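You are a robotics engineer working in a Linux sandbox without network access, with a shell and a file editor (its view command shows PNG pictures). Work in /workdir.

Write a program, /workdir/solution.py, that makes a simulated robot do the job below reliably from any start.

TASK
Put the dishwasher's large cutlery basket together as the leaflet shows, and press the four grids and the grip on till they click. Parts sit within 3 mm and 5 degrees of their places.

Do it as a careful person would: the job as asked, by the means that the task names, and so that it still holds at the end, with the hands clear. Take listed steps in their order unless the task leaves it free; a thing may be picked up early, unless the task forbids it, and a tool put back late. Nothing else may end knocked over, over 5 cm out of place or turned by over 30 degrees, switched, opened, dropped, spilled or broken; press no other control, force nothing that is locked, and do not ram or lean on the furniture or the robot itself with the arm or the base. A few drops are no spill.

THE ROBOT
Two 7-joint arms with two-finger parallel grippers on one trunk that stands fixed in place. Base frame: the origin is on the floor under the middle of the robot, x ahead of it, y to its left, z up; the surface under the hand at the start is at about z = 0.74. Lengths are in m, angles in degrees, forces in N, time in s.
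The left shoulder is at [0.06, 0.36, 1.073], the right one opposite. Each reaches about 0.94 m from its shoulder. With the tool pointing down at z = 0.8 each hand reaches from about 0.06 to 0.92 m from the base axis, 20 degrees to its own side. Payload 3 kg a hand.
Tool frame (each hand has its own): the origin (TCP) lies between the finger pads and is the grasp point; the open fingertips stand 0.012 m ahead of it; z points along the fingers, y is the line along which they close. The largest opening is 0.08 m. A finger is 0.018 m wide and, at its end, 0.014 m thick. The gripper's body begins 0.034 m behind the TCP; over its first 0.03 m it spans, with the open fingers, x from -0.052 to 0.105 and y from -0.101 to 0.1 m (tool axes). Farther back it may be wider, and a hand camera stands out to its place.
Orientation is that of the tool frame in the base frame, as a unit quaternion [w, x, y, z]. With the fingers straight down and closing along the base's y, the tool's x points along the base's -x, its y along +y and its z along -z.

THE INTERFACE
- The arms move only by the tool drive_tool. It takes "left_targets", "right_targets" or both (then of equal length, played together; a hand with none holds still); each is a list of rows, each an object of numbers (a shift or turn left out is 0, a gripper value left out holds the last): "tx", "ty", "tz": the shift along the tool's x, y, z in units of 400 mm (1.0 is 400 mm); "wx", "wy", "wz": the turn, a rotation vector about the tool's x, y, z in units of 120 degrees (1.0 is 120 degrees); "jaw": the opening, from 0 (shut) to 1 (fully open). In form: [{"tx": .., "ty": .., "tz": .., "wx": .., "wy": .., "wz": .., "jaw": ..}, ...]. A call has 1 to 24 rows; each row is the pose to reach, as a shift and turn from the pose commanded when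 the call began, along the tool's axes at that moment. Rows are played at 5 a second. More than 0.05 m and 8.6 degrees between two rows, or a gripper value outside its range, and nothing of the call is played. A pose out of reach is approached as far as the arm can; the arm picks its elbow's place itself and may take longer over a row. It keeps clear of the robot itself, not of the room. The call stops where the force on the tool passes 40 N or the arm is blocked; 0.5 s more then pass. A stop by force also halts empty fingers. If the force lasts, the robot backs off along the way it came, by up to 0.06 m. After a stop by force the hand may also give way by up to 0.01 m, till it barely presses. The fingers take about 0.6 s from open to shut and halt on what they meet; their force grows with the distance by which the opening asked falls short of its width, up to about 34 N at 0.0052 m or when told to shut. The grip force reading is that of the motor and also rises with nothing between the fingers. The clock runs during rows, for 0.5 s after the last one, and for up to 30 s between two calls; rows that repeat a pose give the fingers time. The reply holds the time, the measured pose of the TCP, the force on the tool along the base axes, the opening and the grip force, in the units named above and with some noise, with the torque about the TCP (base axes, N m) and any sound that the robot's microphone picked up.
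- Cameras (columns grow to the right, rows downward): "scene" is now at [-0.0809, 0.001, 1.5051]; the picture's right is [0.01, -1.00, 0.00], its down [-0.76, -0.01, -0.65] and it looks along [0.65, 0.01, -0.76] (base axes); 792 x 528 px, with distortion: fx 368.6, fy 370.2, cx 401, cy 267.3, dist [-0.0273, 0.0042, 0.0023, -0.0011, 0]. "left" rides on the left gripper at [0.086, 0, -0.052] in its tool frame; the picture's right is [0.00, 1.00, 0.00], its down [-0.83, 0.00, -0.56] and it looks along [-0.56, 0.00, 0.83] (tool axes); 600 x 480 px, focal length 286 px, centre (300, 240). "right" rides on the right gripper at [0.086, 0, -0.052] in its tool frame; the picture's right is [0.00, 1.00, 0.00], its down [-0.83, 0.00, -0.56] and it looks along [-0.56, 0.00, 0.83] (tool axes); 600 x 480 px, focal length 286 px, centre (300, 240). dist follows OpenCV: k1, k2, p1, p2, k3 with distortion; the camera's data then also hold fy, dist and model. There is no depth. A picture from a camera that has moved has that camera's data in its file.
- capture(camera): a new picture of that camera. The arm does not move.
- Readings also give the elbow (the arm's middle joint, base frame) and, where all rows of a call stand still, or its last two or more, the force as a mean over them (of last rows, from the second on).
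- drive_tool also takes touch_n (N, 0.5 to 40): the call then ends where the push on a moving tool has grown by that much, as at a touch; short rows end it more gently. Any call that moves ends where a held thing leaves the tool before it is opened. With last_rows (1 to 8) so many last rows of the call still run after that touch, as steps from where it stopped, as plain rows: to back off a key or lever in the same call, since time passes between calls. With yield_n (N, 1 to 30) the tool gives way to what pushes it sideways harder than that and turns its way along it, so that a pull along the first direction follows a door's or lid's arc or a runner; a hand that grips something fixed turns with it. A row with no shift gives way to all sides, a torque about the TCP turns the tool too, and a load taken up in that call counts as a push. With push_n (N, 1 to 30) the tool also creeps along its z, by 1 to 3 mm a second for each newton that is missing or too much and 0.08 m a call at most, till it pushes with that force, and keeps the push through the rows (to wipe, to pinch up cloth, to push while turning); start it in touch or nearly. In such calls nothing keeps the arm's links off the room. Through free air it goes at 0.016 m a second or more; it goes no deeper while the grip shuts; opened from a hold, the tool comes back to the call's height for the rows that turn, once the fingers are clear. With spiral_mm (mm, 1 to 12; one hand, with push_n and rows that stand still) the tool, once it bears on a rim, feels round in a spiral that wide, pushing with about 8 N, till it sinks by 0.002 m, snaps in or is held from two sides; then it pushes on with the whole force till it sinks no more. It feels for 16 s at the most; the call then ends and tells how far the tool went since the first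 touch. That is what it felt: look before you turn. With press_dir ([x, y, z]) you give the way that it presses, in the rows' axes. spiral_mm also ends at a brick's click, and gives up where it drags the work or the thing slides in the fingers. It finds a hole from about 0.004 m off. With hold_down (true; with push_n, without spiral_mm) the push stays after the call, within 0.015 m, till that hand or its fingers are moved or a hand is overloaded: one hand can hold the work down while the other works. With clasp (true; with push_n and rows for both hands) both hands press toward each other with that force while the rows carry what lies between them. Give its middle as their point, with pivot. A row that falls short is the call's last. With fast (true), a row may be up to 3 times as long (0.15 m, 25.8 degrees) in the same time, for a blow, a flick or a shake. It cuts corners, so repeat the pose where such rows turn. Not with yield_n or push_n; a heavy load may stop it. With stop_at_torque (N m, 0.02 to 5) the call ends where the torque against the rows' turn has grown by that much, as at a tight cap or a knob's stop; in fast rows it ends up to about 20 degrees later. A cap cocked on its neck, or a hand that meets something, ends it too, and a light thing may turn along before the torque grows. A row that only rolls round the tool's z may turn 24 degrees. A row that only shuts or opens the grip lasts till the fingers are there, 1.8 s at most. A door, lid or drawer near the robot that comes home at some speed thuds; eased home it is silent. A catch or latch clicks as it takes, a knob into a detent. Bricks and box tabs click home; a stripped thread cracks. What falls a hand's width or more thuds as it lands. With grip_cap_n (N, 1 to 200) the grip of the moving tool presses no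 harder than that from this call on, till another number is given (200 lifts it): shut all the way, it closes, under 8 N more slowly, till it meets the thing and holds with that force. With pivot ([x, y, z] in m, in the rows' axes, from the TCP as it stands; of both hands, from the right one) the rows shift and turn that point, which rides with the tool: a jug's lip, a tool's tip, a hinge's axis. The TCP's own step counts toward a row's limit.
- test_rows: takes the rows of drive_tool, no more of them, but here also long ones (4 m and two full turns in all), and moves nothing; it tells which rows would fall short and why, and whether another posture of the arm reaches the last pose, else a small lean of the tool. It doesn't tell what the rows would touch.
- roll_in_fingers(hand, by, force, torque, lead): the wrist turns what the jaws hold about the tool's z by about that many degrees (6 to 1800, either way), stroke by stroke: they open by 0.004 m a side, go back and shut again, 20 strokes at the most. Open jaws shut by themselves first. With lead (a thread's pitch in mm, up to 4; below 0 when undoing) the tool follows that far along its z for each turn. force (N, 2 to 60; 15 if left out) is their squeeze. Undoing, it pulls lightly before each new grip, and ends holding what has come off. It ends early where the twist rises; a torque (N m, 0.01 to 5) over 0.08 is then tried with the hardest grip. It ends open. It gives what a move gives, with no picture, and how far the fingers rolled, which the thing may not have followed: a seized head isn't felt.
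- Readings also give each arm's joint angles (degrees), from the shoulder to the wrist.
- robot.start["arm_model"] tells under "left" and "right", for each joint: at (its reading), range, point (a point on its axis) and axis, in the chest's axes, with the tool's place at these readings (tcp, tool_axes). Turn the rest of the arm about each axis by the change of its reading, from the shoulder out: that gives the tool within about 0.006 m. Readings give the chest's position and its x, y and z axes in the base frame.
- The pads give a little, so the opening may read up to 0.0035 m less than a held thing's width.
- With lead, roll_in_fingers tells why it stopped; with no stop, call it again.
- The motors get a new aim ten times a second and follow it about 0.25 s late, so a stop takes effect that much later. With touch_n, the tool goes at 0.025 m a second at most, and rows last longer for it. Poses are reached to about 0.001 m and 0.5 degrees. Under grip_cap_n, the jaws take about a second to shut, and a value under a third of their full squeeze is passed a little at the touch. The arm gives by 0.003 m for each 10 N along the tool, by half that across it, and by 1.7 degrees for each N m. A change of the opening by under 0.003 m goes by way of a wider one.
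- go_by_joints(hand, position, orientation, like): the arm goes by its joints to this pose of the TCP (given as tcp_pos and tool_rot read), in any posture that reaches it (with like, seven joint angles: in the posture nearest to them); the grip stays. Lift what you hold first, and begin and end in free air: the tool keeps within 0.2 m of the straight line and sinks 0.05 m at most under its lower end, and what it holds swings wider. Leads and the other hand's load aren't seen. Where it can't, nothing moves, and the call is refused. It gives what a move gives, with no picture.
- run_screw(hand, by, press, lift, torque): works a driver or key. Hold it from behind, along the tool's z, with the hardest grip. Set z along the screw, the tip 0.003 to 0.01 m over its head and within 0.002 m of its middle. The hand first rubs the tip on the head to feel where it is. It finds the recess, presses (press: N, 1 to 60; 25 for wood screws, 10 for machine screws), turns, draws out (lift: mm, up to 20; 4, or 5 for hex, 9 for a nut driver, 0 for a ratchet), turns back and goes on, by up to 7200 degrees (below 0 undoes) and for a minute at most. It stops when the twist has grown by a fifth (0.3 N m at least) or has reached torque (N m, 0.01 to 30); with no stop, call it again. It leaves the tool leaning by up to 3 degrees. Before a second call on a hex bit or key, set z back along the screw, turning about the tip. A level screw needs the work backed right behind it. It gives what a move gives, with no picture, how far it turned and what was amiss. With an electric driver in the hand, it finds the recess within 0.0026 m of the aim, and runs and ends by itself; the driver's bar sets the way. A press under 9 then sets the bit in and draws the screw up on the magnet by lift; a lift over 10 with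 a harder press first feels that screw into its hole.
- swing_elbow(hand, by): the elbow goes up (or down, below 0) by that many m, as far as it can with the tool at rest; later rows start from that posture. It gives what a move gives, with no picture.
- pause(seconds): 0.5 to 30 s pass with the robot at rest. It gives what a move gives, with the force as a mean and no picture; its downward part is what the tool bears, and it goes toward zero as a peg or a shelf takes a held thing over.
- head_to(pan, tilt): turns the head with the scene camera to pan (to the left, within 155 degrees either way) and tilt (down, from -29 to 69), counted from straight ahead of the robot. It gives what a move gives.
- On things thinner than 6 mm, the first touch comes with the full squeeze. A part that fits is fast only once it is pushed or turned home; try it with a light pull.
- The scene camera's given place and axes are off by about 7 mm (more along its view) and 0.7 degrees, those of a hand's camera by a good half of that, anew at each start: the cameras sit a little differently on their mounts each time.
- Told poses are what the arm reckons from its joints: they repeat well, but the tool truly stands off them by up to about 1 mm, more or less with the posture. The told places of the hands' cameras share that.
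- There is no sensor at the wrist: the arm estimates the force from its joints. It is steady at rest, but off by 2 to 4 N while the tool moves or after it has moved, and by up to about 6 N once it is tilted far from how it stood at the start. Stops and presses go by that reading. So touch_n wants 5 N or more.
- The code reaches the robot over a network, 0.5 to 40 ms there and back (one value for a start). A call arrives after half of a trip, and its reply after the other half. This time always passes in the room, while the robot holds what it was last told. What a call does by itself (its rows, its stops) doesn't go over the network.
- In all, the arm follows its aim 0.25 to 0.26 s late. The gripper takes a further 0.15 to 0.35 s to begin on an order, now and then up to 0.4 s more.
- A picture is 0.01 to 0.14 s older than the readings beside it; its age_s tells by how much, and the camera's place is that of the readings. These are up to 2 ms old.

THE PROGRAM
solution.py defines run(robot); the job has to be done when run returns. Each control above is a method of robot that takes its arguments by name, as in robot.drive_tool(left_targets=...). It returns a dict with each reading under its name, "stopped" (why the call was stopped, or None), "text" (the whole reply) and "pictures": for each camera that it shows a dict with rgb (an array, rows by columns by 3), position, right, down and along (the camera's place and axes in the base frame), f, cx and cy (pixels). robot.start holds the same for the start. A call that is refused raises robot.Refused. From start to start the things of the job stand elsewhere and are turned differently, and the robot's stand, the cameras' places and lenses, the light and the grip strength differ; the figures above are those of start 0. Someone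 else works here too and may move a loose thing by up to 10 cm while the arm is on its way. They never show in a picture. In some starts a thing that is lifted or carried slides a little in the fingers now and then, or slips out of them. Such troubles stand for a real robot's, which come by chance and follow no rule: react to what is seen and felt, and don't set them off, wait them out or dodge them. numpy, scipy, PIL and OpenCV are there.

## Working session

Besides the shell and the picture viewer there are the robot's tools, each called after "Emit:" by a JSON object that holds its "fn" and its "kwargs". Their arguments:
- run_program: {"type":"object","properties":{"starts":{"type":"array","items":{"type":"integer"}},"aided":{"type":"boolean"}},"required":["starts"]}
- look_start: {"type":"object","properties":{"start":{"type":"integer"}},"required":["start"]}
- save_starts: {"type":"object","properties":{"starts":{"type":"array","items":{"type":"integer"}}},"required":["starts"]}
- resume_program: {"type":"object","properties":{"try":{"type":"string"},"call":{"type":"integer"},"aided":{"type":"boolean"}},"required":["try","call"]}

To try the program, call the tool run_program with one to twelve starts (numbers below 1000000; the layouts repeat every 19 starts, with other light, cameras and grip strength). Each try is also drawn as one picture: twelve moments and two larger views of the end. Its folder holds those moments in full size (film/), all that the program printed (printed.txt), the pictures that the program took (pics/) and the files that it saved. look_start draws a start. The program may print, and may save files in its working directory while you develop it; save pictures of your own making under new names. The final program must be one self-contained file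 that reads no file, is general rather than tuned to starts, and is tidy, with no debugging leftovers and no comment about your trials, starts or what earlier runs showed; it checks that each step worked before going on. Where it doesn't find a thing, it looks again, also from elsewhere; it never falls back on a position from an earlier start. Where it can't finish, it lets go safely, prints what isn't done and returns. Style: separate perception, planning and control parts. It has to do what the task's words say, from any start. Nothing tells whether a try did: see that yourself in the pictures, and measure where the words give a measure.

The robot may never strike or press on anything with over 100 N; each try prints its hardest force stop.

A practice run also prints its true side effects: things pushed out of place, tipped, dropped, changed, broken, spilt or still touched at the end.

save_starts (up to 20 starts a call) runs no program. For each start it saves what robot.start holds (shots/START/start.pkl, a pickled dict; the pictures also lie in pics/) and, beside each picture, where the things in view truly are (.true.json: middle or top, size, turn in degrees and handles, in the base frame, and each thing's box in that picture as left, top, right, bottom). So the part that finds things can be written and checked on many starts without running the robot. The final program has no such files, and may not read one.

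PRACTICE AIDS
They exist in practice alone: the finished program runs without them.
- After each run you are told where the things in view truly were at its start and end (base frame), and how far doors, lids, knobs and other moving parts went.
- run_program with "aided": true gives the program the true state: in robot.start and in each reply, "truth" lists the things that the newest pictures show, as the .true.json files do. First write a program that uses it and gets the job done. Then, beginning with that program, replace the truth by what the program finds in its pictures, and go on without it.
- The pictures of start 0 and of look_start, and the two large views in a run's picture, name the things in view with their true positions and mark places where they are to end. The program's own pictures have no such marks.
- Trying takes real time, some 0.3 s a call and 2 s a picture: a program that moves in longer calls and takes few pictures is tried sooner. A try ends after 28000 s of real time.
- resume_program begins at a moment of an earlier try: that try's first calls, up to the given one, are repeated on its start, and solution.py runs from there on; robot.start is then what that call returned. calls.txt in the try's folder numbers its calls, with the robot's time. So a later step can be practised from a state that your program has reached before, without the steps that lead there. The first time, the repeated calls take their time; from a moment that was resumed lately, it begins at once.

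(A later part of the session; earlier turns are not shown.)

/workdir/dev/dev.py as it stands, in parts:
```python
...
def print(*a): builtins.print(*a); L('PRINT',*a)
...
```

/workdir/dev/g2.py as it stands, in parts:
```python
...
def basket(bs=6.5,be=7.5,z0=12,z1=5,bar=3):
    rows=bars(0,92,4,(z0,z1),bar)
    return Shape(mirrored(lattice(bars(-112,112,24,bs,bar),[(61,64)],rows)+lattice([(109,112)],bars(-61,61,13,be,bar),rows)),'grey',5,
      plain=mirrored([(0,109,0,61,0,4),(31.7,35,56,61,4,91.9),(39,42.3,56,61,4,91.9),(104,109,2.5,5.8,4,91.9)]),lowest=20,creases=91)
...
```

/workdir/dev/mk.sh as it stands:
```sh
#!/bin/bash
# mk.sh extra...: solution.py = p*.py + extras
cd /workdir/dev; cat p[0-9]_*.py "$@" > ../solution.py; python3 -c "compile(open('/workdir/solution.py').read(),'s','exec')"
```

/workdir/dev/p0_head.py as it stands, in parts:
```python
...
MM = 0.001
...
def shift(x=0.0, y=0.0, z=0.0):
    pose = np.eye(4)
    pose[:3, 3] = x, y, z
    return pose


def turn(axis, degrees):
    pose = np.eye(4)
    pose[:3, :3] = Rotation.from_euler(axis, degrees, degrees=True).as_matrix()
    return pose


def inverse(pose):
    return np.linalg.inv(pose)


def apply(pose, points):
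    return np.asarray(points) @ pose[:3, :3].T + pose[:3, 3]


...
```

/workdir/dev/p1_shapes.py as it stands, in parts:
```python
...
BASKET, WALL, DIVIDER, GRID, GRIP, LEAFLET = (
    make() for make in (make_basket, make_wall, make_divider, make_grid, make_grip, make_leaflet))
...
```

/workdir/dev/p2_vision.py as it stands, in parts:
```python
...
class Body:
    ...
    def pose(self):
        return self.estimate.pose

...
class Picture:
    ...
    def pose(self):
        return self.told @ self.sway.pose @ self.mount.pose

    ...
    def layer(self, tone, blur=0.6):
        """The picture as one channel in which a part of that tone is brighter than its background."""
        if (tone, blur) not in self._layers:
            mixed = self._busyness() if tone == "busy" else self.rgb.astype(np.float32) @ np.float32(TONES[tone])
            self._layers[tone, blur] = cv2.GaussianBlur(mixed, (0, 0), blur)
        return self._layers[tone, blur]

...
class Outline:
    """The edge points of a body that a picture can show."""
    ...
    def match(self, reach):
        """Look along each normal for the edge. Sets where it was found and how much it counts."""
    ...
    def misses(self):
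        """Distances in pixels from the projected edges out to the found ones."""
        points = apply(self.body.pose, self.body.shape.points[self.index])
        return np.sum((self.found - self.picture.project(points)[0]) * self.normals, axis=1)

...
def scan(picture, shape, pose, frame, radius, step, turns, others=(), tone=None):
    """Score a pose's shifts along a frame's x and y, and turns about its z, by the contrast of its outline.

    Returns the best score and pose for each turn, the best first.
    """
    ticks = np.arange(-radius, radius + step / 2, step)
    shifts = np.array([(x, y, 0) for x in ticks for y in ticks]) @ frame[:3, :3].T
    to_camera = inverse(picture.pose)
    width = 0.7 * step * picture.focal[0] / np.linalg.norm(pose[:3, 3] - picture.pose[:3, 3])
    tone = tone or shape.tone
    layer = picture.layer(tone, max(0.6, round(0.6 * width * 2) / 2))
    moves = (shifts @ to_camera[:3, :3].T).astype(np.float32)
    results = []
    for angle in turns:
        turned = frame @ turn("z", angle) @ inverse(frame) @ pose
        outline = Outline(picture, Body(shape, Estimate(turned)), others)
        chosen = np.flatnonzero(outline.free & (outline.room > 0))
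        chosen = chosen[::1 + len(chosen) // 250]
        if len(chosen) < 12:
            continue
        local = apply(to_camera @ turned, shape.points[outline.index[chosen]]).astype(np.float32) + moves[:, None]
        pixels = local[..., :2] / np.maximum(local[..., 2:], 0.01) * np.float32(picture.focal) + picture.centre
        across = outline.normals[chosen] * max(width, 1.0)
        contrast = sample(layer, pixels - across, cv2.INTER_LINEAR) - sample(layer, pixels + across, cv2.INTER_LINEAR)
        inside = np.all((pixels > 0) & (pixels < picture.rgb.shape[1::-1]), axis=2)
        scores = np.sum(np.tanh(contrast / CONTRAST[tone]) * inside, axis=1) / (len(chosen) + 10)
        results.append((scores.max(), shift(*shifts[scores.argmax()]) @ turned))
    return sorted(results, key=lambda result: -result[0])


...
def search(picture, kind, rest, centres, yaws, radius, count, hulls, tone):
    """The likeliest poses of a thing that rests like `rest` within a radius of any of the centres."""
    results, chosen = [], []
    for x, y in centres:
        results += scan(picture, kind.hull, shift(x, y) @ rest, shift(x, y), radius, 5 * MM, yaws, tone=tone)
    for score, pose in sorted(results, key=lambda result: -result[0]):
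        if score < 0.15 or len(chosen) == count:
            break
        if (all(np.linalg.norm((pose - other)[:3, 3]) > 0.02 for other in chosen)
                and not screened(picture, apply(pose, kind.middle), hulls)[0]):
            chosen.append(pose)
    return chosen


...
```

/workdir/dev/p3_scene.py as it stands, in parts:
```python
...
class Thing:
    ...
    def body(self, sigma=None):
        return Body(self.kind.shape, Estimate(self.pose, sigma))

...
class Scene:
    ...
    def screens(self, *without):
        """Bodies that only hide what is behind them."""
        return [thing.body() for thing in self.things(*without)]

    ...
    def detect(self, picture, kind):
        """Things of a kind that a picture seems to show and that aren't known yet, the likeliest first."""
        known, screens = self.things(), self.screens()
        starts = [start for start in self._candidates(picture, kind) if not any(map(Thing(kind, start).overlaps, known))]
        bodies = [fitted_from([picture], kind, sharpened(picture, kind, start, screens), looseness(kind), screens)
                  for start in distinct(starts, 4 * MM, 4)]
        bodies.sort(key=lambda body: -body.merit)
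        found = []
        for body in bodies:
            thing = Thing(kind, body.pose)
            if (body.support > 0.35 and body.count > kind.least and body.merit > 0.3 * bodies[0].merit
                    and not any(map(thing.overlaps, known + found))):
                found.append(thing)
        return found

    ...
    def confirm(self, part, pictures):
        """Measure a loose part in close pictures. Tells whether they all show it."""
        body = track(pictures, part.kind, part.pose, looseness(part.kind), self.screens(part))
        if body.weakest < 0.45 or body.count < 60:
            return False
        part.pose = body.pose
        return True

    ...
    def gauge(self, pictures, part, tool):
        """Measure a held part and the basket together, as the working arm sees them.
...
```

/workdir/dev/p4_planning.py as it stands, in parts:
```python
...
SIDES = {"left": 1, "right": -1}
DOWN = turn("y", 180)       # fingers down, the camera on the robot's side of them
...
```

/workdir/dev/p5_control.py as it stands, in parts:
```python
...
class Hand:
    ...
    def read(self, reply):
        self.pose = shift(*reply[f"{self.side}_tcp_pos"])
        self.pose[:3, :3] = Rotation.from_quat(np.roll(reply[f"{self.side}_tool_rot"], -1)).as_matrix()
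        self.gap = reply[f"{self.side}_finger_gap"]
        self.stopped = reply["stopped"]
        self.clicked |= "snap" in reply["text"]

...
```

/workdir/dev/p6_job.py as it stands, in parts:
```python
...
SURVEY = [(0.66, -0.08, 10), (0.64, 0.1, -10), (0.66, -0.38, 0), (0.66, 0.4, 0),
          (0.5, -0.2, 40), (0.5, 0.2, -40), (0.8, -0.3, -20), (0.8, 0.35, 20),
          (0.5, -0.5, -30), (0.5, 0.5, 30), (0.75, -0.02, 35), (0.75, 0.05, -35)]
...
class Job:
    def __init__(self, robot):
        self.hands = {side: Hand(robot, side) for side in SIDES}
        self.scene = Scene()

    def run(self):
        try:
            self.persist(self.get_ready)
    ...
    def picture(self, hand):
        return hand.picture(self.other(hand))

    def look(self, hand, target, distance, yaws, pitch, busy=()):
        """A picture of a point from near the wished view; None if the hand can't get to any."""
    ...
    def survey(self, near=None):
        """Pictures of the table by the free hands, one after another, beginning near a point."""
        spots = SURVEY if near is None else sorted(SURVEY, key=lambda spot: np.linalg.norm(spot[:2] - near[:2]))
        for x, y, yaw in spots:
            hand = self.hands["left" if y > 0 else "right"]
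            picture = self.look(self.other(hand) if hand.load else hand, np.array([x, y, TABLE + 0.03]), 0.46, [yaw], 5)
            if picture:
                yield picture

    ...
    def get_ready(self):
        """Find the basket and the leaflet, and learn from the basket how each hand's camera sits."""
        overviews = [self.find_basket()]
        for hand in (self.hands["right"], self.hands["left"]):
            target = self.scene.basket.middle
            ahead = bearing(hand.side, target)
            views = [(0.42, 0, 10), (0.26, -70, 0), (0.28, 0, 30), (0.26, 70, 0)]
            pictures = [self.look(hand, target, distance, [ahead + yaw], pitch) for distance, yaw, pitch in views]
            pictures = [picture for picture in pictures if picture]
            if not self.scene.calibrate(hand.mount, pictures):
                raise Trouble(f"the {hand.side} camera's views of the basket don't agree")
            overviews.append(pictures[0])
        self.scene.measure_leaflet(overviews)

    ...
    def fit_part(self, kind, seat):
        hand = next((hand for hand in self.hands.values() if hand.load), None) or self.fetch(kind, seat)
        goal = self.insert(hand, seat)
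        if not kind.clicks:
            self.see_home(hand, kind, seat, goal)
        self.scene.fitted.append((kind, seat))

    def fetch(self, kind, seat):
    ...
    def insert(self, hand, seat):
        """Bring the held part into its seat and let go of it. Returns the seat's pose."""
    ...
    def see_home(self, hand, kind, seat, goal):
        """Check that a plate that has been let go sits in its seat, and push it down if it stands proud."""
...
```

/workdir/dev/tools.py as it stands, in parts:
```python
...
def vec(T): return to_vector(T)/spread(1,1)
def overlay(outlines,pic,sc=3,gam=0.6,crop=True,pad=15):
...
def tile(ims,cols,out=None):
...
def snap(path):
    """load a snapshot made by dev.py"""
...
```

View /workdir/pics/a.png

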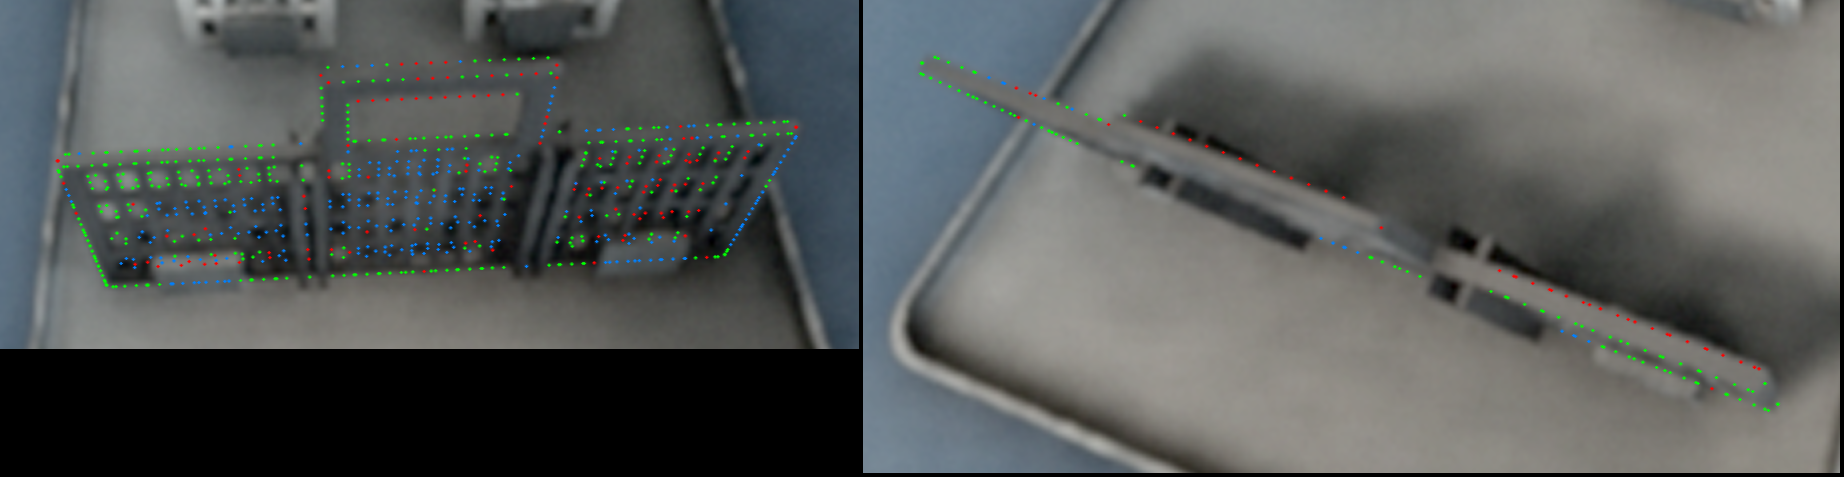

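```bash
cd /workdir/dev; python3 - <<'E'
s=open('p3_scene.py').read()
s=s.replace("body.support > 0.35 and body.count > kind.least","body.support > 0.3 and body.count > kind.least")
s=s.replace("if body.weakest < 0.45 or body.count < 60:","if body.weakest < 0.28 or body.support < 0.38 or body.count < 60:")
open('p3_scene.py','w').write(s)
s=open('p2_vision.py').read()
s=s.replace('''    for x, y in centres:
        results += scan(picture, kind.hull, shift(x, y) @ rest, shift(x, y), radius, 5 * MM, yaws, tone=tone)
''','''    thin = np.ptp(kind.hull.bounds, axis=0) < 6 * MM      # seen edge-on, a plate looks like any line
    for x, y in centres:
        sight = apply(shift(x, y) @ rest, kind.middle) - picture.pose[:3, 3]
        sight /= np.linalg.norm(sight)
        turns = [yaw for yaw in yaws if np.all(np.abs(sight @ (turn("z", yaw) @ rest)[:3, :3])[thin] > 0.25)]
        results += scan(picture, kind.hull, shift(x, y) @ rest, shift(x, y), radius, 5 * MM, turns, tone=tone)
''')
s=s.replace("inside = np.all((pixels > 0) & (pixels < picture.rgb.shape[1::-1]), axis=2)","inside = (pixels[..., 0] > 0) & (pixels[..., 0] < layer.shape[1]) & (pixels[..., 1] > 0) & (pixels[..., 1] < layer.shape[0])")
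s=s.replace("pixels = local[..., :2] / np.maximum(local[..., 2:], 0.01) * np.float32(picture.focal) + picture.centre","pixels = local[..., :2] / np.maximum(local[..., 2:], 0.01) * np.float32(picture.focal) + np.float32(picture.centre)")
s=s.replace("across = outline.normals[chosen] * max(width, 1.0)","across = np.float32(outline.normals[chosen] * max(width, 1.0))")
open('p2_vision.py','w').write(s)
s=open('p6_job.py').read()
s=s.replace('''        self.scene = Scene()

''','''        self.scene = Scene()
        self.searched = []      # the places looked at since the last part was fitted

''',1)
s=s.replace('''        spots = SURVEY if near is None else sorted(SURVEY, key=lambda spot: np.linalg.norm(spot[:2] - near[:2]))
        for x, y, yaw in spots:
''','''        spots = SURVEY if near is None else sorted(SURVEY, key=lambda spot: np.linalg.norm(spot[:2] - near[:2]))
        for x, y, yaw in sorted(spots, key=self.searched.count):
            self.searched.append((x, y, yaw))
''')
s=s.replace("0.46, [yaw], 5)","0.46, [yaw], 10)")
s=s.replace('''            views = [(0.42, 0, 10), (0.26, -70, 0), (0.28, 0, 30), (0.26, 70, 0)]
            pictures = [self.look(hand, target, distance, [ahead + yaw], pitch) for distance, yaw, pitch in views]
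''','''            views = [(0.4, 0, 10, 0.12 * SIDES[hand.side]), (0.27, -70, 0, 0.08), (0.27, 0, 30, 0), (0.27, 70, 0, -0.08)]
            pictures = [self.look(hand, target + apply(turn("z", ahead + yaw), [0, aside, 0]), distance, [ahead + yaw], pitch)
                        for distance, yaw, pitch, aside in views]
''')
s=s.replace('''        if not kind.clicks:
            self.see_home(hand, kind, seat, goal)
        self.scene.fitted.append((kind, seat))
''','''        if kind is DIVIDER:
            self.see_home(hand, kind, seat, goal)
        self.scene.fitted.append((kind, seat))
        self.searched.clear()
''')
open('p6_job.py','w').write(s)
E
./mk.sh dev.py
cat > sm.sh <<'E'
#!/bin/bash
# summary of a run's log
grep -E 'PRINT|== step|> enter [a-z ]*(True|False)|calibrate|offset_from|> confirm.*False|> gauge.*False|REFUSED|heard: [^s]|left the|out of reach|limit' /workdir/runs/$1/log.txt | cut -c1-${2:-150}
E
chmod +x sm.sh
```

```text
(no output)
```

Emit:
{"fn": "run_program", "kwargs": {"starts": [1,10,12], "aided": true}}

```text
start 1: the program ran to its end; ended at 505 s after 302 calls; force stops 0; side effects: none; picture: runs/014_start1/film.png
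truly, at the start (base frame, m): large cutlery basket middle [0.536, 0.075, 0.786], turned 9.0 degrees; handle wall middle [0.527, 0.416, 0.808], turned -97.0 degrees; small divider middle [0.628, 0.459, 0.788], turned -97.0 degrees; small divider middle [0.615, 0.35, 0.788], turned -97.0 degrees; small divider middle [0.722, 0.448, 0.788], turned -97.0 degrees; small divider middle [0.709, 0.339, 0.788], turned -97.0 degrees; spoon grid middle [0.752, -0.173, 0.755], turned 60.0 degrees; spoon grid middle [0.612, -0.077, 0.752], turned 98.0 degrees; spoon grid middle [0.775, -0.385, 0.757], turned 119.0 degrees; spoon grid middle [0.454, -0.242, 0.755], turned 135.0 degrees; handle grip middle [0.889, -0.24, 0.748], turned -111.0 degrees; parts tray middle [0.653, -0.337, 0.746], turned -93.0 degrees; parts tray middle [0.631, 0.404, 0.754], turned -97.0 degrees
truly, at the end (base frame, m): large cutlery basket middle [0.54, 0.071, 0.786], turned 9.0 degrees; handle wall middle [0.539, 0.071, 0.808], turned -171.0 degrees; small divider middle [0.508, 0.033, 0.788], turned 99.0 degrees; small divider middle [0.581, 0.046, 0.788], turned -81.0 degrees; small divider middle [0.571, 0.108, 0.788], turned 99.0 degrees; small divider middle [0.498, 0.096, 0.788], turned -81.0 degrees; spoon grid middle [0.607, 0.114, 0.838], turned -170.0 degrees; spoon grid middle [0.462, 0.09, 0.838], turned 9.0 degrees; spoon grid middle [0.617, 0.052, 0.838], turned 9.0 degrees; spoon grid middle [0.472, 0.028, 0.838], turned -171.0 degrees; handle grip middle [0.539, 0.071, 0.87], turned 9.0 degrees; parts tray middle [0.632, 0.404, 0.754], turned -97.0 degrees; dish soap bar middle [0.605, -0.7, 0.748], turned -87.0 degrees
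Trying again: a handle wall isn't where it was.
Trying again: the divider doesn't go in.
The basket is put together.
calls 302 pics 93 sim 505 real 741 cpu 73 blocked 10

start 10: the program ran to its end; ended at 158 s after 59 calls; force stops 0; side effects: none; picture: runs/014_start10/film.png
truly, at the start (base frame, m): large cutlery basket middle [0.755, 0.006, 0.786], turned 97.0 degrees; handle wall middle [0.611, 0.357, 0.808], turned -94.0 degrees; small divider middle [0.709, 0.405, 0.788], turned -94.0 degrees; small divider middle [0.701, 0.295, 0.788], turned -94.0 degrees; small divider middle [0.804, 0.397, 0.788], turned -94.0 degrees; small divider middle [0.796, 0.288, 0.788], turned -94.0 degrees; spoon grid middle [0.833, -0.338, 0.756], turned 36.0 degrees; spoon grid middle [0.548, 0.034, 0.752], turned -43.0 degrees; spoon grid middle [0.541, -0.271, 0.755], turned 38.0 degrees; spoon grid middle [0.541, -0.427, 0.755], turned 53.0 degrees; handle grip middle [0.645, -0.371, 0.752], turned -24.0 degrees; parts tray middle [0.715, 0.349, 0.754], turned -94.0 degrees; parts tray middle [0.741, -0.4, 0.746], turned -92.0 degrees; cutlery basket leaflet middle [0.953, -0.025, 0.873], turned -89.0 degrees
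truly, at the end (base frame, m): large cutlery basket middle [0.755, 0.006, 0.786], turned 97.0 degrees; handle wall middle [0.611, 0.357, 0.808], turned -94.0 degrees; small divider middle [0.709, 0.405, 0.788], turned -94.0 degrees; small divider middle [0.701, 0.295, 0.788], turned -94.0 degrees; small divider middle [0.804, 0.397, 0.788], turned -94.0 degrees; small divider middle [0.796, 0.288, 0.788], turned -94.0 degrees; spoon grid middle [0.833, -0.338, 0.756], turned 36.0 degrees; spoon grid middle [0.548, 0.034, 0.752], turned -43.0 degrees; spoon grid middle [0.541, -0.271, 0.755], turned 38.0 degrees; spoon grid middle [0.541, -0.427, 0.755], turned 53.0 degrees; handle grip middle [0.645, -0.371, 0.752], turned -24.0 degrees
Trying again: the right camera's views of the basket don't agree.
Trying again: the right camera's views of the basket don't agree.
Trying again: the right camera's views of the basket don't agree.
Trying again: the right camera's views of the basket don't agree.
Trying again: the right hand didn't get through: it fell short.
Trying again: the right hand didn't get through: it fell short.
Trying again: the right hand didn't get through: it fell short.
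Not fitted: handle wall, divider, divider, divider, divider, grid, grid, grid, grid, grip (the right hand didn't get through: it fell short).
calls 59 pics 25 sim 158 real 241 cpu 78 blocked 0

start 12: the program ran to its end; ended at 227 s after 103 calls; force stops 0; side effects: none; picture: runs/014_start12/film.png
truly, at the start (base frame, m): large cutlery basket middle [0.75, 0.207, 0.786], turned -68.0 degrees; handle wall middle [0.625, 0.528, 0.808], turned -96.0 degrees; small divider middle [0.724, 0.573, 0.788], turned -96.0 degrees; small divider middle [0.714, 0.464, 0.788], turned -96.0 degrees; small divider middle [0.819, 0.564, 0.788], turned -96.0 degrees; small divider middle [0.808, 0.454, 0.788], turned -96.0 degrees; spoon grid middle [0.81, -0.175, 0.756], turned 104.0 degrees; spoon grid middle [0.894, -0.284, 0.757], turned -166.0 degrees; spoon grid middle [0.538, -0.073, 0.752], turned -109.0 degrees; spoon grid middle [0.677, -0.329, 0.758], turned 97.0 degrees; handle grip middle [0.803, -0.037, 0.748], turned -92.0 degrees; teal mailer left inner wall middle [0.581, -0.761, 0.741], turned to 0.0 degrees (shut 90.0, open 0.0); dish soap bar middle [0.705, -0.6, 0.748], turned -87.0 degrees; teal mailer left wall top middle [0.581, -0.8, 0.741], turned to 0.0 degrees (shut 90.0, open 0.0); teal mailer left front ear middle [0.494, -0.857, 0.741], turned to -0.0 degrees (shut 90.0, open 0.0); teal mailer left outer wall middle [0.581, -0.84, 0.741], turned to -0.0 degrees (shut 90.0, open 0.0)
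truly, at the end (base frame, m): large cutlery basket middle [0.751, 0.207, 0.786], turned -68.0 degrees; handle wall middle [0.751, 0.206, 0.808], turned 112.0 degrees; small divider middle [0.464, -0.032, 0.741], turned -93.0 degrees; small divider middle [0.714, 0.464, 0.788], turned -96.0 degrees; small divider middle [0.82, 0.563, 0.788], turned -96.0 degrees; small divider middle [0.808, 0.454, 0.788], turned -96.0 degrees; spoon grid middle [0.81, -0.175, 0.756], turned 104.0 degrees; spoon grid middle [0.894, -0.284, 0.757], turned -166.0 degrees; spoon grid middle [0.538, -0.073, 0.752], turned -109.0 degrees; spoon grid middle [0.677, -0.329, 0.758], turned 97.0 degrees; handle grip middle [0.803, -0.037, 0.748], turned -92.0 degrees
truly, parts that move: teal mailer left inner wall turns from 90 (shut) to 0 (open) degrees: 0 at the start, 0 to 0 on the way, 0 at the end; teal mailer left wall top turns from 90 (shut) to 0 (open) degrees: 0 at the start, 0 to 0 on the way, 0 at the end; teal mailer left front ear turns from 90 (shut) to 0 (open) degrees: -0 at the start, -0 to -0 on the way, -0 at the end; teal mailer left outer wall turns from 90 (shut) to 0 (open) degrees: -0 at the start, -0 to -0 on the way, -0 at the end
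Trying again: the right hand didn't get through: it fell short.
Trying again: the right hand didn't get through: it fell short.
Trying again: the right hand didn't get through: it fell short.
Trying again: the right hand didn't get through: it fell short.
Trying again: the right hand didn't get through: it fell short.
Trying again: the right hand didn't get through: it fell short.
Trying again: the right hand didn't get through: it fell short.
Not fitted: divider, divider, divider, divider, grid, grid, grid, grid, grip (the right hand didn't get through: it fell short).
calls 103 pics 31 sim 227 real 380 cpu 64 blocked 1
```

```bash
cd /workdir/runs; echo ---10; grep -v 'track leaf\|detect\|leaflet \[' 014_start10/log.txt | cut -c1-260 | sed -n '1,18p;60,95p'; echo ---12; sed -n '/== step 1/,$p' 014_start12/log.txt | cut -c1-260 | head -70
```

```text
---10
   1 r t=2 n=6 p=[ 436.6 -119.  1063.4] y=10 l=10 F=[-1. -2. -2.] g=80.1 
   2 pic right
        basket [754.3   6.7 742.2] yaw 96.2 lean 0.6 err [-0.3  0.6  2.2] -0.8
   3 r t=15 n=8 p=[ 651.4 -193.2 1036.4] y=30 l=10 F=[-2. -1. -2.] g=80.1 
   4 pic right
   5 l t=18 n=13 p=[ 380.1  520.1 1079.7] y=15 l=0 F=[ 0. -1. -0.] g=80.1 
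   6 r t=21 n=10 p=[719.9  98.1 942.4] y=-20 l=10 F=[-2. -3. -2.] g=80.1 
   7 pic right
   8 r t=23 n=10 p=[649.8 -52.8 925.1] y=30 l=20 F=[-2. -1. -2.] g=80.1 
   9 pic right
   10 r t=26 n=10 p=[817.7 -74.6 942.1] y=80 l=10 F=[-2. -2. -2.] g=80.1 
   11 pic right
      track basket [ 3.19 -0.35  1.75 -0.19 -0.1   0.32] 0.32/0.32/355
      track basket [ 0.77  4.39  3.69  0.49 -0.58  0.48] 0.47/0.47/685
      track basket [ 0.78 -5.24  1.45  0.26 -0.07 -0.1 ] 0.25/0.25/366
      track basket [-4.02 -2.91  4.43  0.05 -0.36 -0.4 ] 0.48/0.48/568
  > calibrate 1.6s False [0. 0. 0. 0. 0. 0.] 0.25/0.25/263 basket [753.2   3.3 740. ] yaw 96.3 lean 0.0 err [-1.8 -2.7  0. ] -0.7
PRINT Trying again: the right camera's views of the basket don't agree.
   39 pic right
        basket [750.3   5.9 746.8] yaw 96.9 lean 0.8 err [-4.1 -0.1  6.8] -0.1
   40 r t=116 n=9 p=[ 646.6 -192.5 1036.3] y=30 l=10 F=[-2. -2. -4.] g=80.1 
   41 pic right
   42 r t=119 n=10 p=[717.   97.5 944.7] y=-20 l=10 F=[-1. -0. -3.] g=80.1 
   43 pic right
   44 r t=122 n=10 p=[646.2 -54.3 925.3] y=30 l=20 F=[-2. -1. -1.] g=80.1 
   45 pic right
   46 r t=124 n=10 p=[813.2 -75.2 941.8] y=80 l=10 F=[-0. -1. -2.] g=80.1 
   47 pic right
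      track basket [ 3.36 -5.52  0.67 -0.18 -0.36 -0.  ] 0.40/0.40/443
      track basket [-4.15  7.64  5.71 -0.06 -1.17  1.35] 0.34/0.34/495
      track basket [ 3.03 -4.64 -1.69  0.22 -0.34  2.2 ] 0.25/0.25/355
      track basket [-8.21  2.25  6.    0.4   0.17 -0.25] 0.61/0.61/679
  > calibrate 1.5s False [0. 0. 0. 0. 0. 0.] 0.61/0.61/679 basket [754.1   1.5 740. ] yaw 96.7 lean 0.0 err [-0.9 -4.5  0. ] -0.3
PRINT Trying again: the right camera's views of the basket don't agree.
   48 r t=130 n=17 p=[ 346.9 -329.5 1081.5] y=40 l=5 F=[-1. -0. -2.] g=80.1 
   49 pic right
        basket [ 207.4 -279.1  743. ] yaw 89.7 lean 0.9 err [-546.9 -285.1    3. ] -7.3
   50 r t=140 n=10 p=[ 105.9 -473.7 1131.7] y=30 l=0 F=[-0. -2. -2.] g=80.1 
   51 pic right
   52 r t=142 n=12 p=[  96.1 -449.7 1131.4] y=30 l=0 F=[ 0. -1. -1.] g=80.1  right hand out of reach, approached as far as the arm can: row 2 (row 2: the arm would meet the robot's body; short by 0.027 m and 0.0 degrees)
PRINT Trying again: the right hand didn't get through: it fell short.
   53 r t=143 n=10 p=[  99.6 -449.1 1131.4] y=29 l=0 F=[-2. -1. -2.] g=80.1  right hand out of reach, approached as far as the arm can: row 1 (row 1: the arm would meet the robot's body; short by 0.023 m and 6.0 degrees)
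PRINT Trying again: the right hand didn't get through: it fell short.
   54 r t=144 n=11 p=[  99.5 -449.2 1131.3] y=29 l=0 F=[-2. -1. -2.] g=80.1  right hand out of reach, approached as far as the arm can: row 1 (row 1: the arm would meet the robot's body; short by 0.035 m and 3.0 degrees)
PRINT Trying again: the right hand didn't get through: it fell short.
   55 l t=146 n=7 p=[ 433.8  400.1 1063.4] y=0 l=10 F=[-2. -1. -2.] g=80.1 
   56 pic left
        basket [747.6   1.9 739.5] yaw 96.7 lean 0.2 err [-7.2 -4.1 -0.5] -0.3
   57 r t=154 n=19 p=[  99.6 -449.2 1131.3] y=29 l=0 F=[-2. -1. -3.] g=80.1  right hand out of reach, approached as far as the arm can: row 1 (row 1: the arm would meet the robot's body; short by 0.034 m and 1.0 degrees)
PRINT Not fitted: handle wall, divider, divider, divider, divider, grid, grid, grid, grid, grip (the right hand didn't get through: it fell short).
   58 l t=155 n=5 p=[ 380.   520.  1080.4] y=15 l=0 F=[ 2. -1. -1.] g=80.1 
   59 r t=158 n=10 p=[ 379.8 -519.8 1080.2] y=-15 l=0 F=[-3.  0. -1.] g=80.1 
PRINT calls 59 pics 25 sim 158 real 241 cpu 78 blocked 0
---12
== step 1 divider call 42 real 154 cpu 31
   43 l t=106 n=14 p=[ 433.1  398.4 1062.9] y=0 l=10 F=[-0.  2.  2.] g=80.1 
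   44 pic left
  > detect 5.5s divider
        divider [715.1 463.8 745. ] yaw 85.0 lean 1.0 err [ 0.4 -0.5  1. ] 1.0
        divider [730.  575.3 743. ] yaw 85.3 lean 0.5 err [ 4.7  2.1 -1. ] 1.3
        divider [810.8 453.6 743.8] yaw 84.6 lean 0.2 err [ 2.7 -0.6 -0.2] 0.6
        divider [825.5 564.7 742.2] yaw 129.5 lean 0.3 err [ 6.7  0.6 -1.8] 45.5
   45 l t=115 n=11 p=[672.9 622.8 942.5] y=-40 l=5 F=[-2.  1. -0.] g=80.1 
   46 pic left
      track divider [-2.91  4.57  1.4   0.01  0.64 -1.62] 0.78/0.78/277
  > confirm 0.1s True divider [725.2 572.8 744.3] yaw 83.7 lean 0.4 err [-0.1  0.   0.3] -0.3
   47 l t=118 n=10 p=[724.8 572.8 891.9] y=-96 l=28 F=[-1.  1.  0.] g=80.1 
   48 pic left
      track divider [-0.24 -0.24 -0.74  0.27 -0.1   0.09] 0.78/0.77/384
  > confirm 0.2s True divider [725.4 572.5 743.6] yaw 83.7 lean 0.2 err [ 0.4 -0.4 -0.4] -0.3
   49 l t=120 n=2 p=[725.8 572.5 875.2] y=-96 l=28 F=[-1.  1.  0.] g=23.0 
   50 l t=122 n=9 p=[725.7 573.4 830.1] y=-96 l=28 F=[-2.  1.  1.] g=23.0 T8
   51 l t=123 n=1 p=[725.5 573.5 830.3] y=-96 l=28 F=[-2.  2. -0.] g=2.5 
   52 l t=124 n=3 p=[725.3 573.2 871. ] y=-96 l=28 F=[-2.  0. -0.] g=2.5 
   53 r t=129 n=19 p=[ 379.6 -519.6 1080.1] y=-15 l=0 F=[-0.  1. -1.] g=80.1 
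   54 l t=134 n=22 p=[793.4 184.1 977. ] y=22 l=28 F=[ 1. -1.  1.] g=2.5 
   55 r t=138 n=19 p=[ 715.3  -27.6 1033.6] y=70 l=25 F=[-2. -2. -2.] g=80.1 
   56 pic right
   57 pic left
      track basket [-0.3   0.63 -0.15 -0.02  0.09 -0.03] 0.42/0.42/236
      track divider [-0.69 -0.41  2.14  0.   -0.2   0.68] 0.55/0.54/129
  > gauge 0.5s True 0.53/0.43/680 0.56/0.56/133 sway [ 0.85 -0.31 -0.16 -0.09 -0.07  0.13]
        basket [749.9 207.8 740. ] yaw 111.6 lean 0.0 err [-1.1  0.8  0. ] -0.4
        divider [795.9 185.3 891.4] yaw -157.8 lean 0.3 err [2.2 0.3 0.4] 0.2
  > enter correction [-3.18 -0.87  1.73 -0.3   0.38 -0.47]
   58 l t=142 n=12 p=[789.8 183.1 926.1] y=21 l=29 F=[-0.  1.  2.] g=2.5 T8
   59 l t=144 n=15 p=[789.5 184.5 917.6] y=21 l=29 F=[-0.  2.  1.] g=2.5 T8 stopped in row 5 (left hand): the force on the tool changed by as much as was asked; the commanded pose now lies on the row's line, as far along as th
  > enter divider False [-42.11   1.08 -77.11  -0.05   0.03  -0.2 ]
   60 l t=145 n=2 p=[789.3 183.9 933.2] y=21 l=29 F=[0. 0. 1.] g=2.5 
   61 l t=146 n=2 p=[790.3 183.8 932.3] y=21 l=29 F=[-0.  2.  1.] g=2.5 
   62 r t=147 n=3 p=[ 753.7  -37.5 1036.2] y=80 l=25 F=[-3. -1. -2.] g=80.1 
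   63 pic right
   64 pic left
      track basket [-11.87   0.73  -1.1    0.26   0.16   0.76] 0.36/0.36/189
  > gauge 0.4s False 0.36/0.36/189 sway [0. 0. 0. 0. 0. 0.]
        basket [749.9 207.8 740. ] yaw 111.6 lean 0.0 err [-1.1  0.8  0. ] -0.4
        divider [793.5 185.1 846.8] yaw -158.8 lean 0.1 err [3.4 1.1 0.8] 0.2
   65 r t=149 n=10 p=[ 664.3    5.8 1014.1] y=66 l=28 F=[ 0.  0. -5.] g=80.1  right hand out of reach, approached as far as the arm can: row 4 (row 4: the arm would meet the other arm; short by 0.032 m and 4.0 degrees)
PRINT Trying again: the right hand didn't get through: it fell short.
== step 1 divider call 65 real 230 cpu 39
   66 l t=150 n=4 p=[789.5 184.1 978.1] y=21 l=28 F=[0. 2. 1.] g=2.5 
   67 r t=151 n=4 p=[ 754.1  -37.5 1034.7] y=80 l=25 F=[-1. -1. -1.] g=80.1 
   68 pic right
   69 pic left
      track basket [-1.76 -1.01 -0.99 -0.27 -0.32  0.33] 0.34/0.34/191
  > gauge 0.5s False 0.29/0.29/157 sway [0. 0. 0. 0. 0. 0.]
        basket [749.9 207.8 740. ] yaw 111.6 lean 0.0 err [-1.1  0.8  0. ] -0.4
        divider [792.2 185.3 892.5] yaw -158.3 lean 0.2 err [3.4 1.3 0.5] 0.7
   70 r t=155 n=13 p=[ 370.5   53.1 1021. ] y=10 l=20 F=[ 0. -1. -0.] g=80.1 
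   71 pic right
  > detect 7.5s basket
        basket [741.8 206.4 742. ] yaw 110.0 lean 0.5 err [-9.4 -0.2  2. ] -2.0
   72 l t=164 n=3 p=[781.2 180.6 977.3] y=20 l=29 F=[0. 1. 2.] g=2.5 
   73 r t=167 n=11 p=[709.8 -20.4 980.4] y=70 l=35 F=[-2. -1. -2.] g=80.1 
   74 pic right
   75 pic left
      track basket [ 6.83 -0.53  2.41  0.06  0.39  2.98] 0.30/0.30/155
  > gauge 0.5s False 0.27/0.27/114 sway [0. 0. 0. 0. 0. 0.]
        basket [741.8 206.4 740. ] yaw 110.0 lean 0.0 err [-9.2 -0.6  0. ] -2.0
        divider [784.5 181.7 891.8] yaw -159.8 lean 0.2 err [3.4 0.7 0.8] 0.2
   76 r t=170 n=12 p=[437.1  49.6 968.2] y=-0 l=30 F=[ 2. -1. -1.] g=80.1 
   77 pic right
  > detect 7.7s basket
        basket [748.7 207.5 738.5] yaw 111.8 lean 0.3 err [-2.2  0.2 -1.5] -0.2
```

```bash
cd /workdir/runs; grep -E 'PRINT|== step|> enter|calibrate|offset_from|> confirm.*False|gauge|^        (divider|grid|grip|basket|handle)' 014_start1/log.txt | cut -c1-140 | head -130
```

```text
        basket [538.8  75.2 745.7] yaw 9.4 lean 0.7 err [ 2.3 -0.1  5.7] 0.4
  > calibrate 1.8s True [ 1.61 -1.07  2.89  0.65 -0.28  0.11] 0.84/0.76/4506 basket [537.1  74.6 740. ] yaw 9.1 lean 0.0 err [ 1.1 -0.4  0. 
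  > calibrate 1.7s True [-1.44  0.33 -0.53  0.04  0.47  0.19] 0.76/0.69/4153 basket [535.6  74.1 740. ] yaw 9.1 lean 0.0 err [-0.4 -0.9  0. 
== step 0 handle wall call 20 real 62 cpu 16
        handle wall [526.6 415.3 743.8] yaw 83.2 lean 0.0 err [-0.4 -0.7 -0.2] 0.2
  > confirm 0.2s False handle wall [526.5 415.  743.7] yaw 83.1 lean 0.2 err [-0.4 -0.8 -0.3] 0.1
PRINT Trying again: a handle wall isn't where it was.
== step 0 handle wall call 26 real 87 cpu 26
        handle wall [527.4 415.  742.9] yaw 83.2 lean 0.2 err [ 0.2 -0.8 -1.1] 0.2
  > gauge 0.7s True 0.80/0.77/1505 0.93/0.68/586 sway [-0.03 -1.09 -1.66  0.12  0.12  0.06]
        basket [535.4  73.9 740. ] yaw 9.0 lean 0.0 err [-0.6 -1.1  0. ] 0.0
        handle wall [537.3  74.3 891.9] yaw 9.7 lean 0.4 err [ 0.  -0.4 -1.1] -0.3
  > enter correction [-1.3   1.28  0.02  0.54 -0.29 -0.65]
  > enter handle wall True [-0.57 -0.12  0.24  0.15  0.25  0.15]
== step 1 divider call 46 real 155 cpu 36
        divider [723.3 447.9 743.4] yaw 84.3 lean 0.2 err [ 1.1 -0.1 -0.6] 1.3
        divider [710.6 337.7 743.3] yaw 82.9 lean 0.5 err [ 1.2 -1.2 -0.7] -0.1
        divider [628.6 459.3 743.7] yaw 83.8 lean 0.1 err [ 0.6  0.3 -0.3] 0.8
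        divider [616.9 352.8 740.9] yaw 82.6 lean 0.4 err [ 1.6  2.7 -3.1] -0.4
  > gauge 0.7s True 0.79/0.79/1938 0.71/0.33/232 sway [ 1.53 -0.8  -1.19 -0.03 -0.05 -0.  ]
        basket [535.   73.6 740. ] yaw 8.7 lean 0.0 err [-1.  -0.4  0. ] -0.3
        divider [502.7  36.3 891.5] yaw -81.5 lean 0.3 err [-1.4 -0.5  0.5] -0.5
  > enter correction [ 0.07 -0.53 -0.    0.07 -0.35  0.2 ]
  > enter divider True [  0.14   0.09 -17.78   0.11   0.22   0.04]
  > offset_from_seat 0.5s [0.13 0.19 0.39 0.04 0.35 0.12]
== step 2 divider call 70 real 225 cpu 47
  > gauge 0.8s True 0.77/0.75/1741 0.74/0.62/361 sway [ 0.55 -0.65 -1.35 -0.01 -0.06 -0.03]
        basket [536.2  74.2 740. ] yaw 8.8 lean 0.0 err [ 0.2 -0.8  0. ] -0.2
        divider [493.5 103.  891.1] yaw 98.2 lean 0.7 err [-1.6  2.5  0.1] -0.8
  > enter correction [ 4.61 -0.86  0.09 -0.05 -0.78  0.61]
  > enter divider False [  1.77   0.45 -88.78  -0.11   0.03   0.12]
  > gauge 0.7s True 0.80/0.78/1746 0.49/0.36/180 sway [ 0.83 -1.01 -1.56 -0.06 -0.06 -0.03]
        basket [535.9  74.3 740. ] yaw 8.8 lean 0.0 err [-0.1 -0.7  0. ] -0.2
        divider [495.6  97.3 846.1] yaw 99.3 lean 2.6 err [-0.9  2.3  0. ] 0.3
  > enter correction [ 1.56  0.45  0.11 -0.18 -2.77 -0.53]
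  > enter divider False [  3.83   1.   -53.72  -0.3   -0.42   0.2 ]
  > gauge 0.8s True 0.79/0.76/1735 0.71/0.52/344 sway [ 1.06 -0.68 -1.45 -0.01 -0.08  0.04]
        basket [536.2  73.3 740. ] yaw 8.8 lean 0.0 err [-0.8 -0.7  0. ] -0.2
        divider [494.3 102.5 847.8] yaw 98.2 lean 3.4 err [-1.1  1.9  0.7] -0.8
  > gauge 0.7s True 0.80/0.77/1744 0.69/0.52/336 sway [ 0.57 -0.62 -1.58 -0.01 -0.03  0.05]
        basket [536.4  73.3 740. ] yaw 8.8 lean 0.0 err [-0.6 -0.7  0. ] -0.2
        divider [494.4  98.7 846.8] yaw 98.7 lean 0.3 err [-1.5  2.5  0.8] -0.3
  > enter correction [-0.03 -0.51 -0.    0.1   0.11  0.07]
  > enter divider False [ -0.17   1.32 -88.07  -0.35  -0.41   0.07]
  > gauge 0.7s True 0.80/0.78/1741 0.72/0.56/354 sway [ 0.78 -0.77 -1.41 -0.03 -0.07  0.02]
        basket [536.4  73.2 740. ] yaw 8.8 lean 0.0 err [-0.6 -0.8  0. ] -0.2
        divider [494.2  99.  846.7] yaw 98.8 lean 0.3 err [-1.7  2.2  0.7] -0.2
  > enter correction [ 0.95 -0.48  0.01  0.21 -0.29  0.07]
  > enter divider True [  1.06  -0.52 -18.19  -0.08   0.26  -0.26]
  > offset_from_seat 0.6s [-0.29  0.29  0.13  0.1   0.29  0.25]
== step 3 divider call 109 real 306 cpu 52
  > gauge 0.8s True 0.74/0.70/1917 0.66/0.50/328 sway [ 0.88 -0.73 -0.85 -0.01 -0.   -0.05]
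        basket [536.5  71.9 740. ] yaw 9.3 lean 0.0 err [-0.5 -0.1  0. ] 0.3
        divider [577.8  49.3 893.3] yaw 99.0 lean 1.1 err [-1.2  3.2  0.3] -0.0
  > enter correction [ 4.38  0.42  0.12  0.19 -1.25  0.37]
  > enter divider True [  0.81   0.66 -18.75  -0.3   -0.08  -0.28]
  > offset_from_seat 0.7s [ 0.47 -0.12  0.12 -0.27  0.07  0.9 ]
== step 4 divider call 128 real 356 cpu 54
  > gauge 0.8s True 0.79/0.73/1937 0.71/0.58/378 sway [ 0.78 -1.18 -0.98 -0.05 -0.07  0.01]
        basket [539.1  69.3 740. ] yaw 8.9 lean 0.0 err [ 0.1 -0.7  0. ] -0.1
        divider [569.5 108.9 891.8] yaw -81.7 lean 1.7 err [-0.8  2.2 -0.3] -0.7
  > enter correction [ 5.57 -0.92  0.19 -0.05 -1.77  0.56]
  > enter divider False [  2.8   -0.26 -88.3   -0.03   0.18  -0.33]
  > gauge 0.8s True 0.82/0.76/1919 0.52/0.41/185 sway [ 0.78 -1.01 -0.97 -0.02 -0.04  0.06]
        basket [538.8  69.5 740. ] yaw 8.9 lean 0.0 err [-0.2 -0.5  0. ] -0.1
        divider [571.7 104.9 847.6] yaw -80.5 lean 1.2 err [-1.5  2.8  0.6] 0.5
  > enter correction [ 0.36  0.93  0.02  0.01 -1.3  -0.59]
  > enter divider False [  3.85   0.62 -88.62   0.46  -0.05  -0.01]
  > gauge 0.8s True 0.83/0.77/1956 0.74/0.58/350 sway [ 0.63 -0.76 -1.06 -0.   -0.02  0.06]
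        basket [538.8  69.4 740. ] yaw 8.9 lean 0.0 err [-0.2 -0.6  0. ] -0.1
        divider [570.  107.7 847.1] yaw -81.6 lean 2.2 err [-1.7  2.1  0.1] -0.6
  > enter correction [-1.49 -0.24 -0.03  0.03  2.04  0.52]
  > enter divider False [  0.92   1.03 -87.59  -0.21  -0.01   0.35]
  > gauge 0.8s True 0.82/0.76/1896 0.59/0.52/205 sway [ 0.84 -0.87 -0.91 -0.02 -0.04  0.03]
        basket [538.9  69.6 740. ] yaw 8.9 lean 0.0 err [-0.1 -0.4  0. ] -0.1
        divider [571.2 107.  846.3] yaw -80.5 lean 0.4 err [-1.1  2.8  0.3] 0.5
  > enter correction [ 0.42  0.18  0.01 -0.35  0.02 -0.66]
  > enter divider False [  1.25   0.76 -87.65   0.14  -0.1    0.32]
PRINT Trying again: the divider doesn't go in.
== step 4 divider call 162 real 433 cpu 58
  > gauge 0.8s True 0.80/0.74/1992 0.74/0.62/387 sway [ 0.73 -1.27 -1.01 -0.08 -0.06 -0.03]
        basket [539.1  69.4 740. ] yaw 8.9 lean 0.0 err [ 0.1 -0.6  0. ] -0.1
        divider [570.3 105.5 892. ] yaw -81.6 lean 1.2 err [-1.8  2.4  0. ] -0.6
  > enter correction [ 1.21 -0.38  0.04  0.15 -1.26  0.48]
  > enter divider False [  3.05   0.32 -88.51   0.13   0.12  -0.09]
  > gauge 0.7s True 0.82/0.77/1928 0.62/0.56/218 sway [ 1.   -1.32 -1.25 -0.08 -0.06 -0.09]
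        basket [538.9  69.3 740. ] yaw 8.9 lean 0.0 err [-0.1 -0.7  0. ] -0.1
        divider [571.3 107.  847. ] yaw -80.5 lean 0.7 err [-0.6  2.5  0. ] 0.5
  > enter correction [-0.08  1.1   0.    0.17  0.58 -0.61]
  > enter divider False [  1.97   0.31 -87.56   0.12   0.01  -0.04]
  > gauge 0.8s True 0.81/0.75/1927 0.60/0.53/217 sway [ 0.71 -0.78 -1.16 -0.03 -0.04  0.04]
        basket [538.8  69.4 740. ] yaw 8.9 lean 0.0 err [-0.2 -0.6  0. ] -0.1
        divider [571.2 106.1 847.6] yaw -81.2 lean 0.5 err [-0.8  2.7  0.6] -0.2
  > enter correction [-0.83  0.53 -0.01 -0.08  0.41  0.13]
  > enter divider False [  0.86  -0.07 -87.43  -0.09  -0.49   0.21]
  > gauge 0.7s True 0.80/0.73/1878 0.58/0.31/275 sway [ 0.84 -1.15 -1.06 -0.04 -0.04  0.02]
        basket [538.8  69.4 740. ] yaw 8.9 lean 0.0 err [-0.2 -0.6  0. ] -0.1
        divider [570.9 102.4 846.7] yaw -81.6 lean 0.6 err [-1.  -1.2 -0.4] -0.6
  > enter correction [-2.95  0.17 -0.07  0.27 -0.64  0.52]
  > enter divider True [  0.85   0.16 -17.23  -0.09  -0.02  -0.37]
  > offset_from_seat 0.5s [-0.18 -0.55 -0.06 -0.11  0.43  0.36]
== step 5 grid call 190 real 483 cpu 62
        grid [ 456.7 -243.4  741.2] yaw 134.6 lean 5.0 err [ 1.6 -1.3 -1.4] -0.4
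        grid [610.1 -80.5 741.5] yaw 98.0 lean 0.8 err [-1.8 -3.4  2. ] -0.0
        grid [ 752.7 -174.   741.6] yaw 60.1 lean 4.8 err [ 0.8 -0.  -0.9] 0.1
        grid [ 777.5 -386.   742.3] yaw 118.7 lean 1.8 err [ 2.1 -0.8 -2.2] -0.3
  > gauge 0.8s True 0.67/0.57/961 0.81/0.81/280 sway [ 1.07 -0.21 -1.65 -0.08  0.13  0.1 ]
        basket [538.7  69.4 740. ] yaw 9.1 lean 0.0 err [-0.3 -0.6  0. ] 0.1
        grid [470.5  26.3 885.9] yaw -171.4 lean 1.4 err [-0.2 -0.6 -1.7] -0.4
  > gauge 0.7s True 0.67/0.58/947 0.83/0.82/275 sway [ 0.41 -0.41 -1.7  -0.13  0.21  0.07]
        basket [538.9  69.2 740. ] yaw 9.1 lean 0.0 err [-0.1 -0.8  0. ] 0.1
        grid [471.2  26.3 892.9] yaw -170.7 lean 0.5 err [ 0.1 -0.8 -1.6] 0.3
  > enter correction [ 0.14 -0.25 -0.   -0.34 -0.37 -0.14]
  > enter grid True [-0.1   0.02  0.33  0.17  0.48 -0.15]
== step 6 grid call 214 real 540 cpu 66
  > gauge 0.7s True 0.66/0.58/644 0.85/0.75/303 sway [ 0.34  0.06 -0.84  0.16  0.01 -0.01]
        basket [539.9  70.1 740. ] yaw 9.0 lean 0.0 err [0.9 0.1 0. ] 0.0
        grid [461.6  88.  889.5] yaw 9.3 lean 0.7 err [ 0.7 -0.  -2. ] 0.3
  > enter correction [ 0.53 -1.55 -0.01 -0.11  0.61 -0.28]
  > enter grid True [-0.26 -0.36  0.19  0.14  0.4  -0.16]
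== step 7 grid call 231 real 580 cpu 67
  > gauge 0.9s True 0.77/0.72/945 0.67/0.56/236 sway [ 1.05 -0.5   1.13 -0.01 -0.07  0.29]
        basket [540.1  70.5 740. ] yaw 9.0 lean 0.0 err [1.1 0.5 0. ] 0.0
        grid [618.4  50.6 893.2] yaw 9.2 lean 0.5 err [ 0.3 -0.4 -1.3] 0.2
  > enter correction [ 0.75  0.63 -0.    0.34  0.08 -0.15]
  > enter grid True [ 0.14 -0.67  0.29 -0.01  0.06 -0.26]
== step 8 grid call 248 real 622 cpu 69
  > gauge 0.9s True 0.64/0.55/459 0.54/0.53/204 sway [0.07 0.27 0.02 0.11 0.11 0.14]
        basket [540.2  70.7 740. ] yaw 9.2 lean 0.0 err [ 0.2 -0.3  0. ] 0.2
        grid [609.  112.7 891.9] yaw -171.1 lean 0.5 err [-0.  -0.2 -1.6] -0.1
```

```bash
cd /workdir/dev; ls ../runs/014_start1/ | grep gauge | tr '\n' ' '; cat >> tools.py <<'E'
def regauge(f,sc=4,pad=25,what='part'):
    _,S,pics,part,tool=snap(f); p0=part.pose; b=S.gauge(pics,part,tool)
    hb=part.body(); bb=S.basket.body(); sc_=S.screens(S.basket); outs=[]
    for p in pics:
        for body in ([hb] if what=='part' else [bb]):
            o=Outline(p,body,[hb,bb,*sc_]); o.match(1.5); o.left_over=o.misses(); outs.append(o)
    return [overlay(outs,p,sc,pad=pad) for p in pics],S,part,tool,b
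E
cat > /tmp/q.py <<'E'
import sys; sys.path.insert(0,'/workdir/dev')
from tools import *
ims=[]
for n in sys.argv[1:]:
    im,S,part,tool,b=regauge(n,5,15); print(vec(inverse(tool)@part.pose@DOWN)); ims+=[im[0][:700],im[1]]
tile(ims,4,'a')
E
python3 /tmp/q.py 014_start1/s082 014_start1/s140
```

```text
s042_gauge.pkl s063_gauge.pkl s082_gauge.pkl s088_gauge.pkl s094_gauge.pkl s097_gauge.pkl s103_gauge.pkl s121_gauge.pkl s141_gauge.pkl s147_gauge.pkl s153_gauge.pkl s159_gauge.pkl s165_gauge.pkl s171_gauge.pkl s177_gauge.pkl s183_gauge.pkl s207_gauge.pkl s210_gauge.pkl s227_gauge.pkl s244_gauge.pkl s263_gauge.pkl s296_gauge.pkl [   2.58   -0.62   84.78    1.57    0.22 -179.62]Traceback (most recent call last):
  File "/tmp/q.py", line 5, in <module>
    im,S,part,tool,b=regauge(n,5,15); print(vec(inverse(tool)@part.pose@DOWN)); ims+=[im[0][:700],im[1]]
                     ~~~~~~~^^^^^^^^
  File "/workdir/dev/tools.py", line 113, in regauge
    _,S,pics,part,tool=snap(f); p0=part.pose; b=S.gauge(pics,part,tool)
                       ~~~~^^^
  File "/workdir/dev/tools.py", line 89, in snap
    path=path if path.startswith('/') else glob.glob('/workdir/runs/'+path+'*')[0]
                                           ~~~~~~~~~~~~~~~~~~~~~~~~~~~~~~~~~~~~^^^
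IndexError: list index out of range
```

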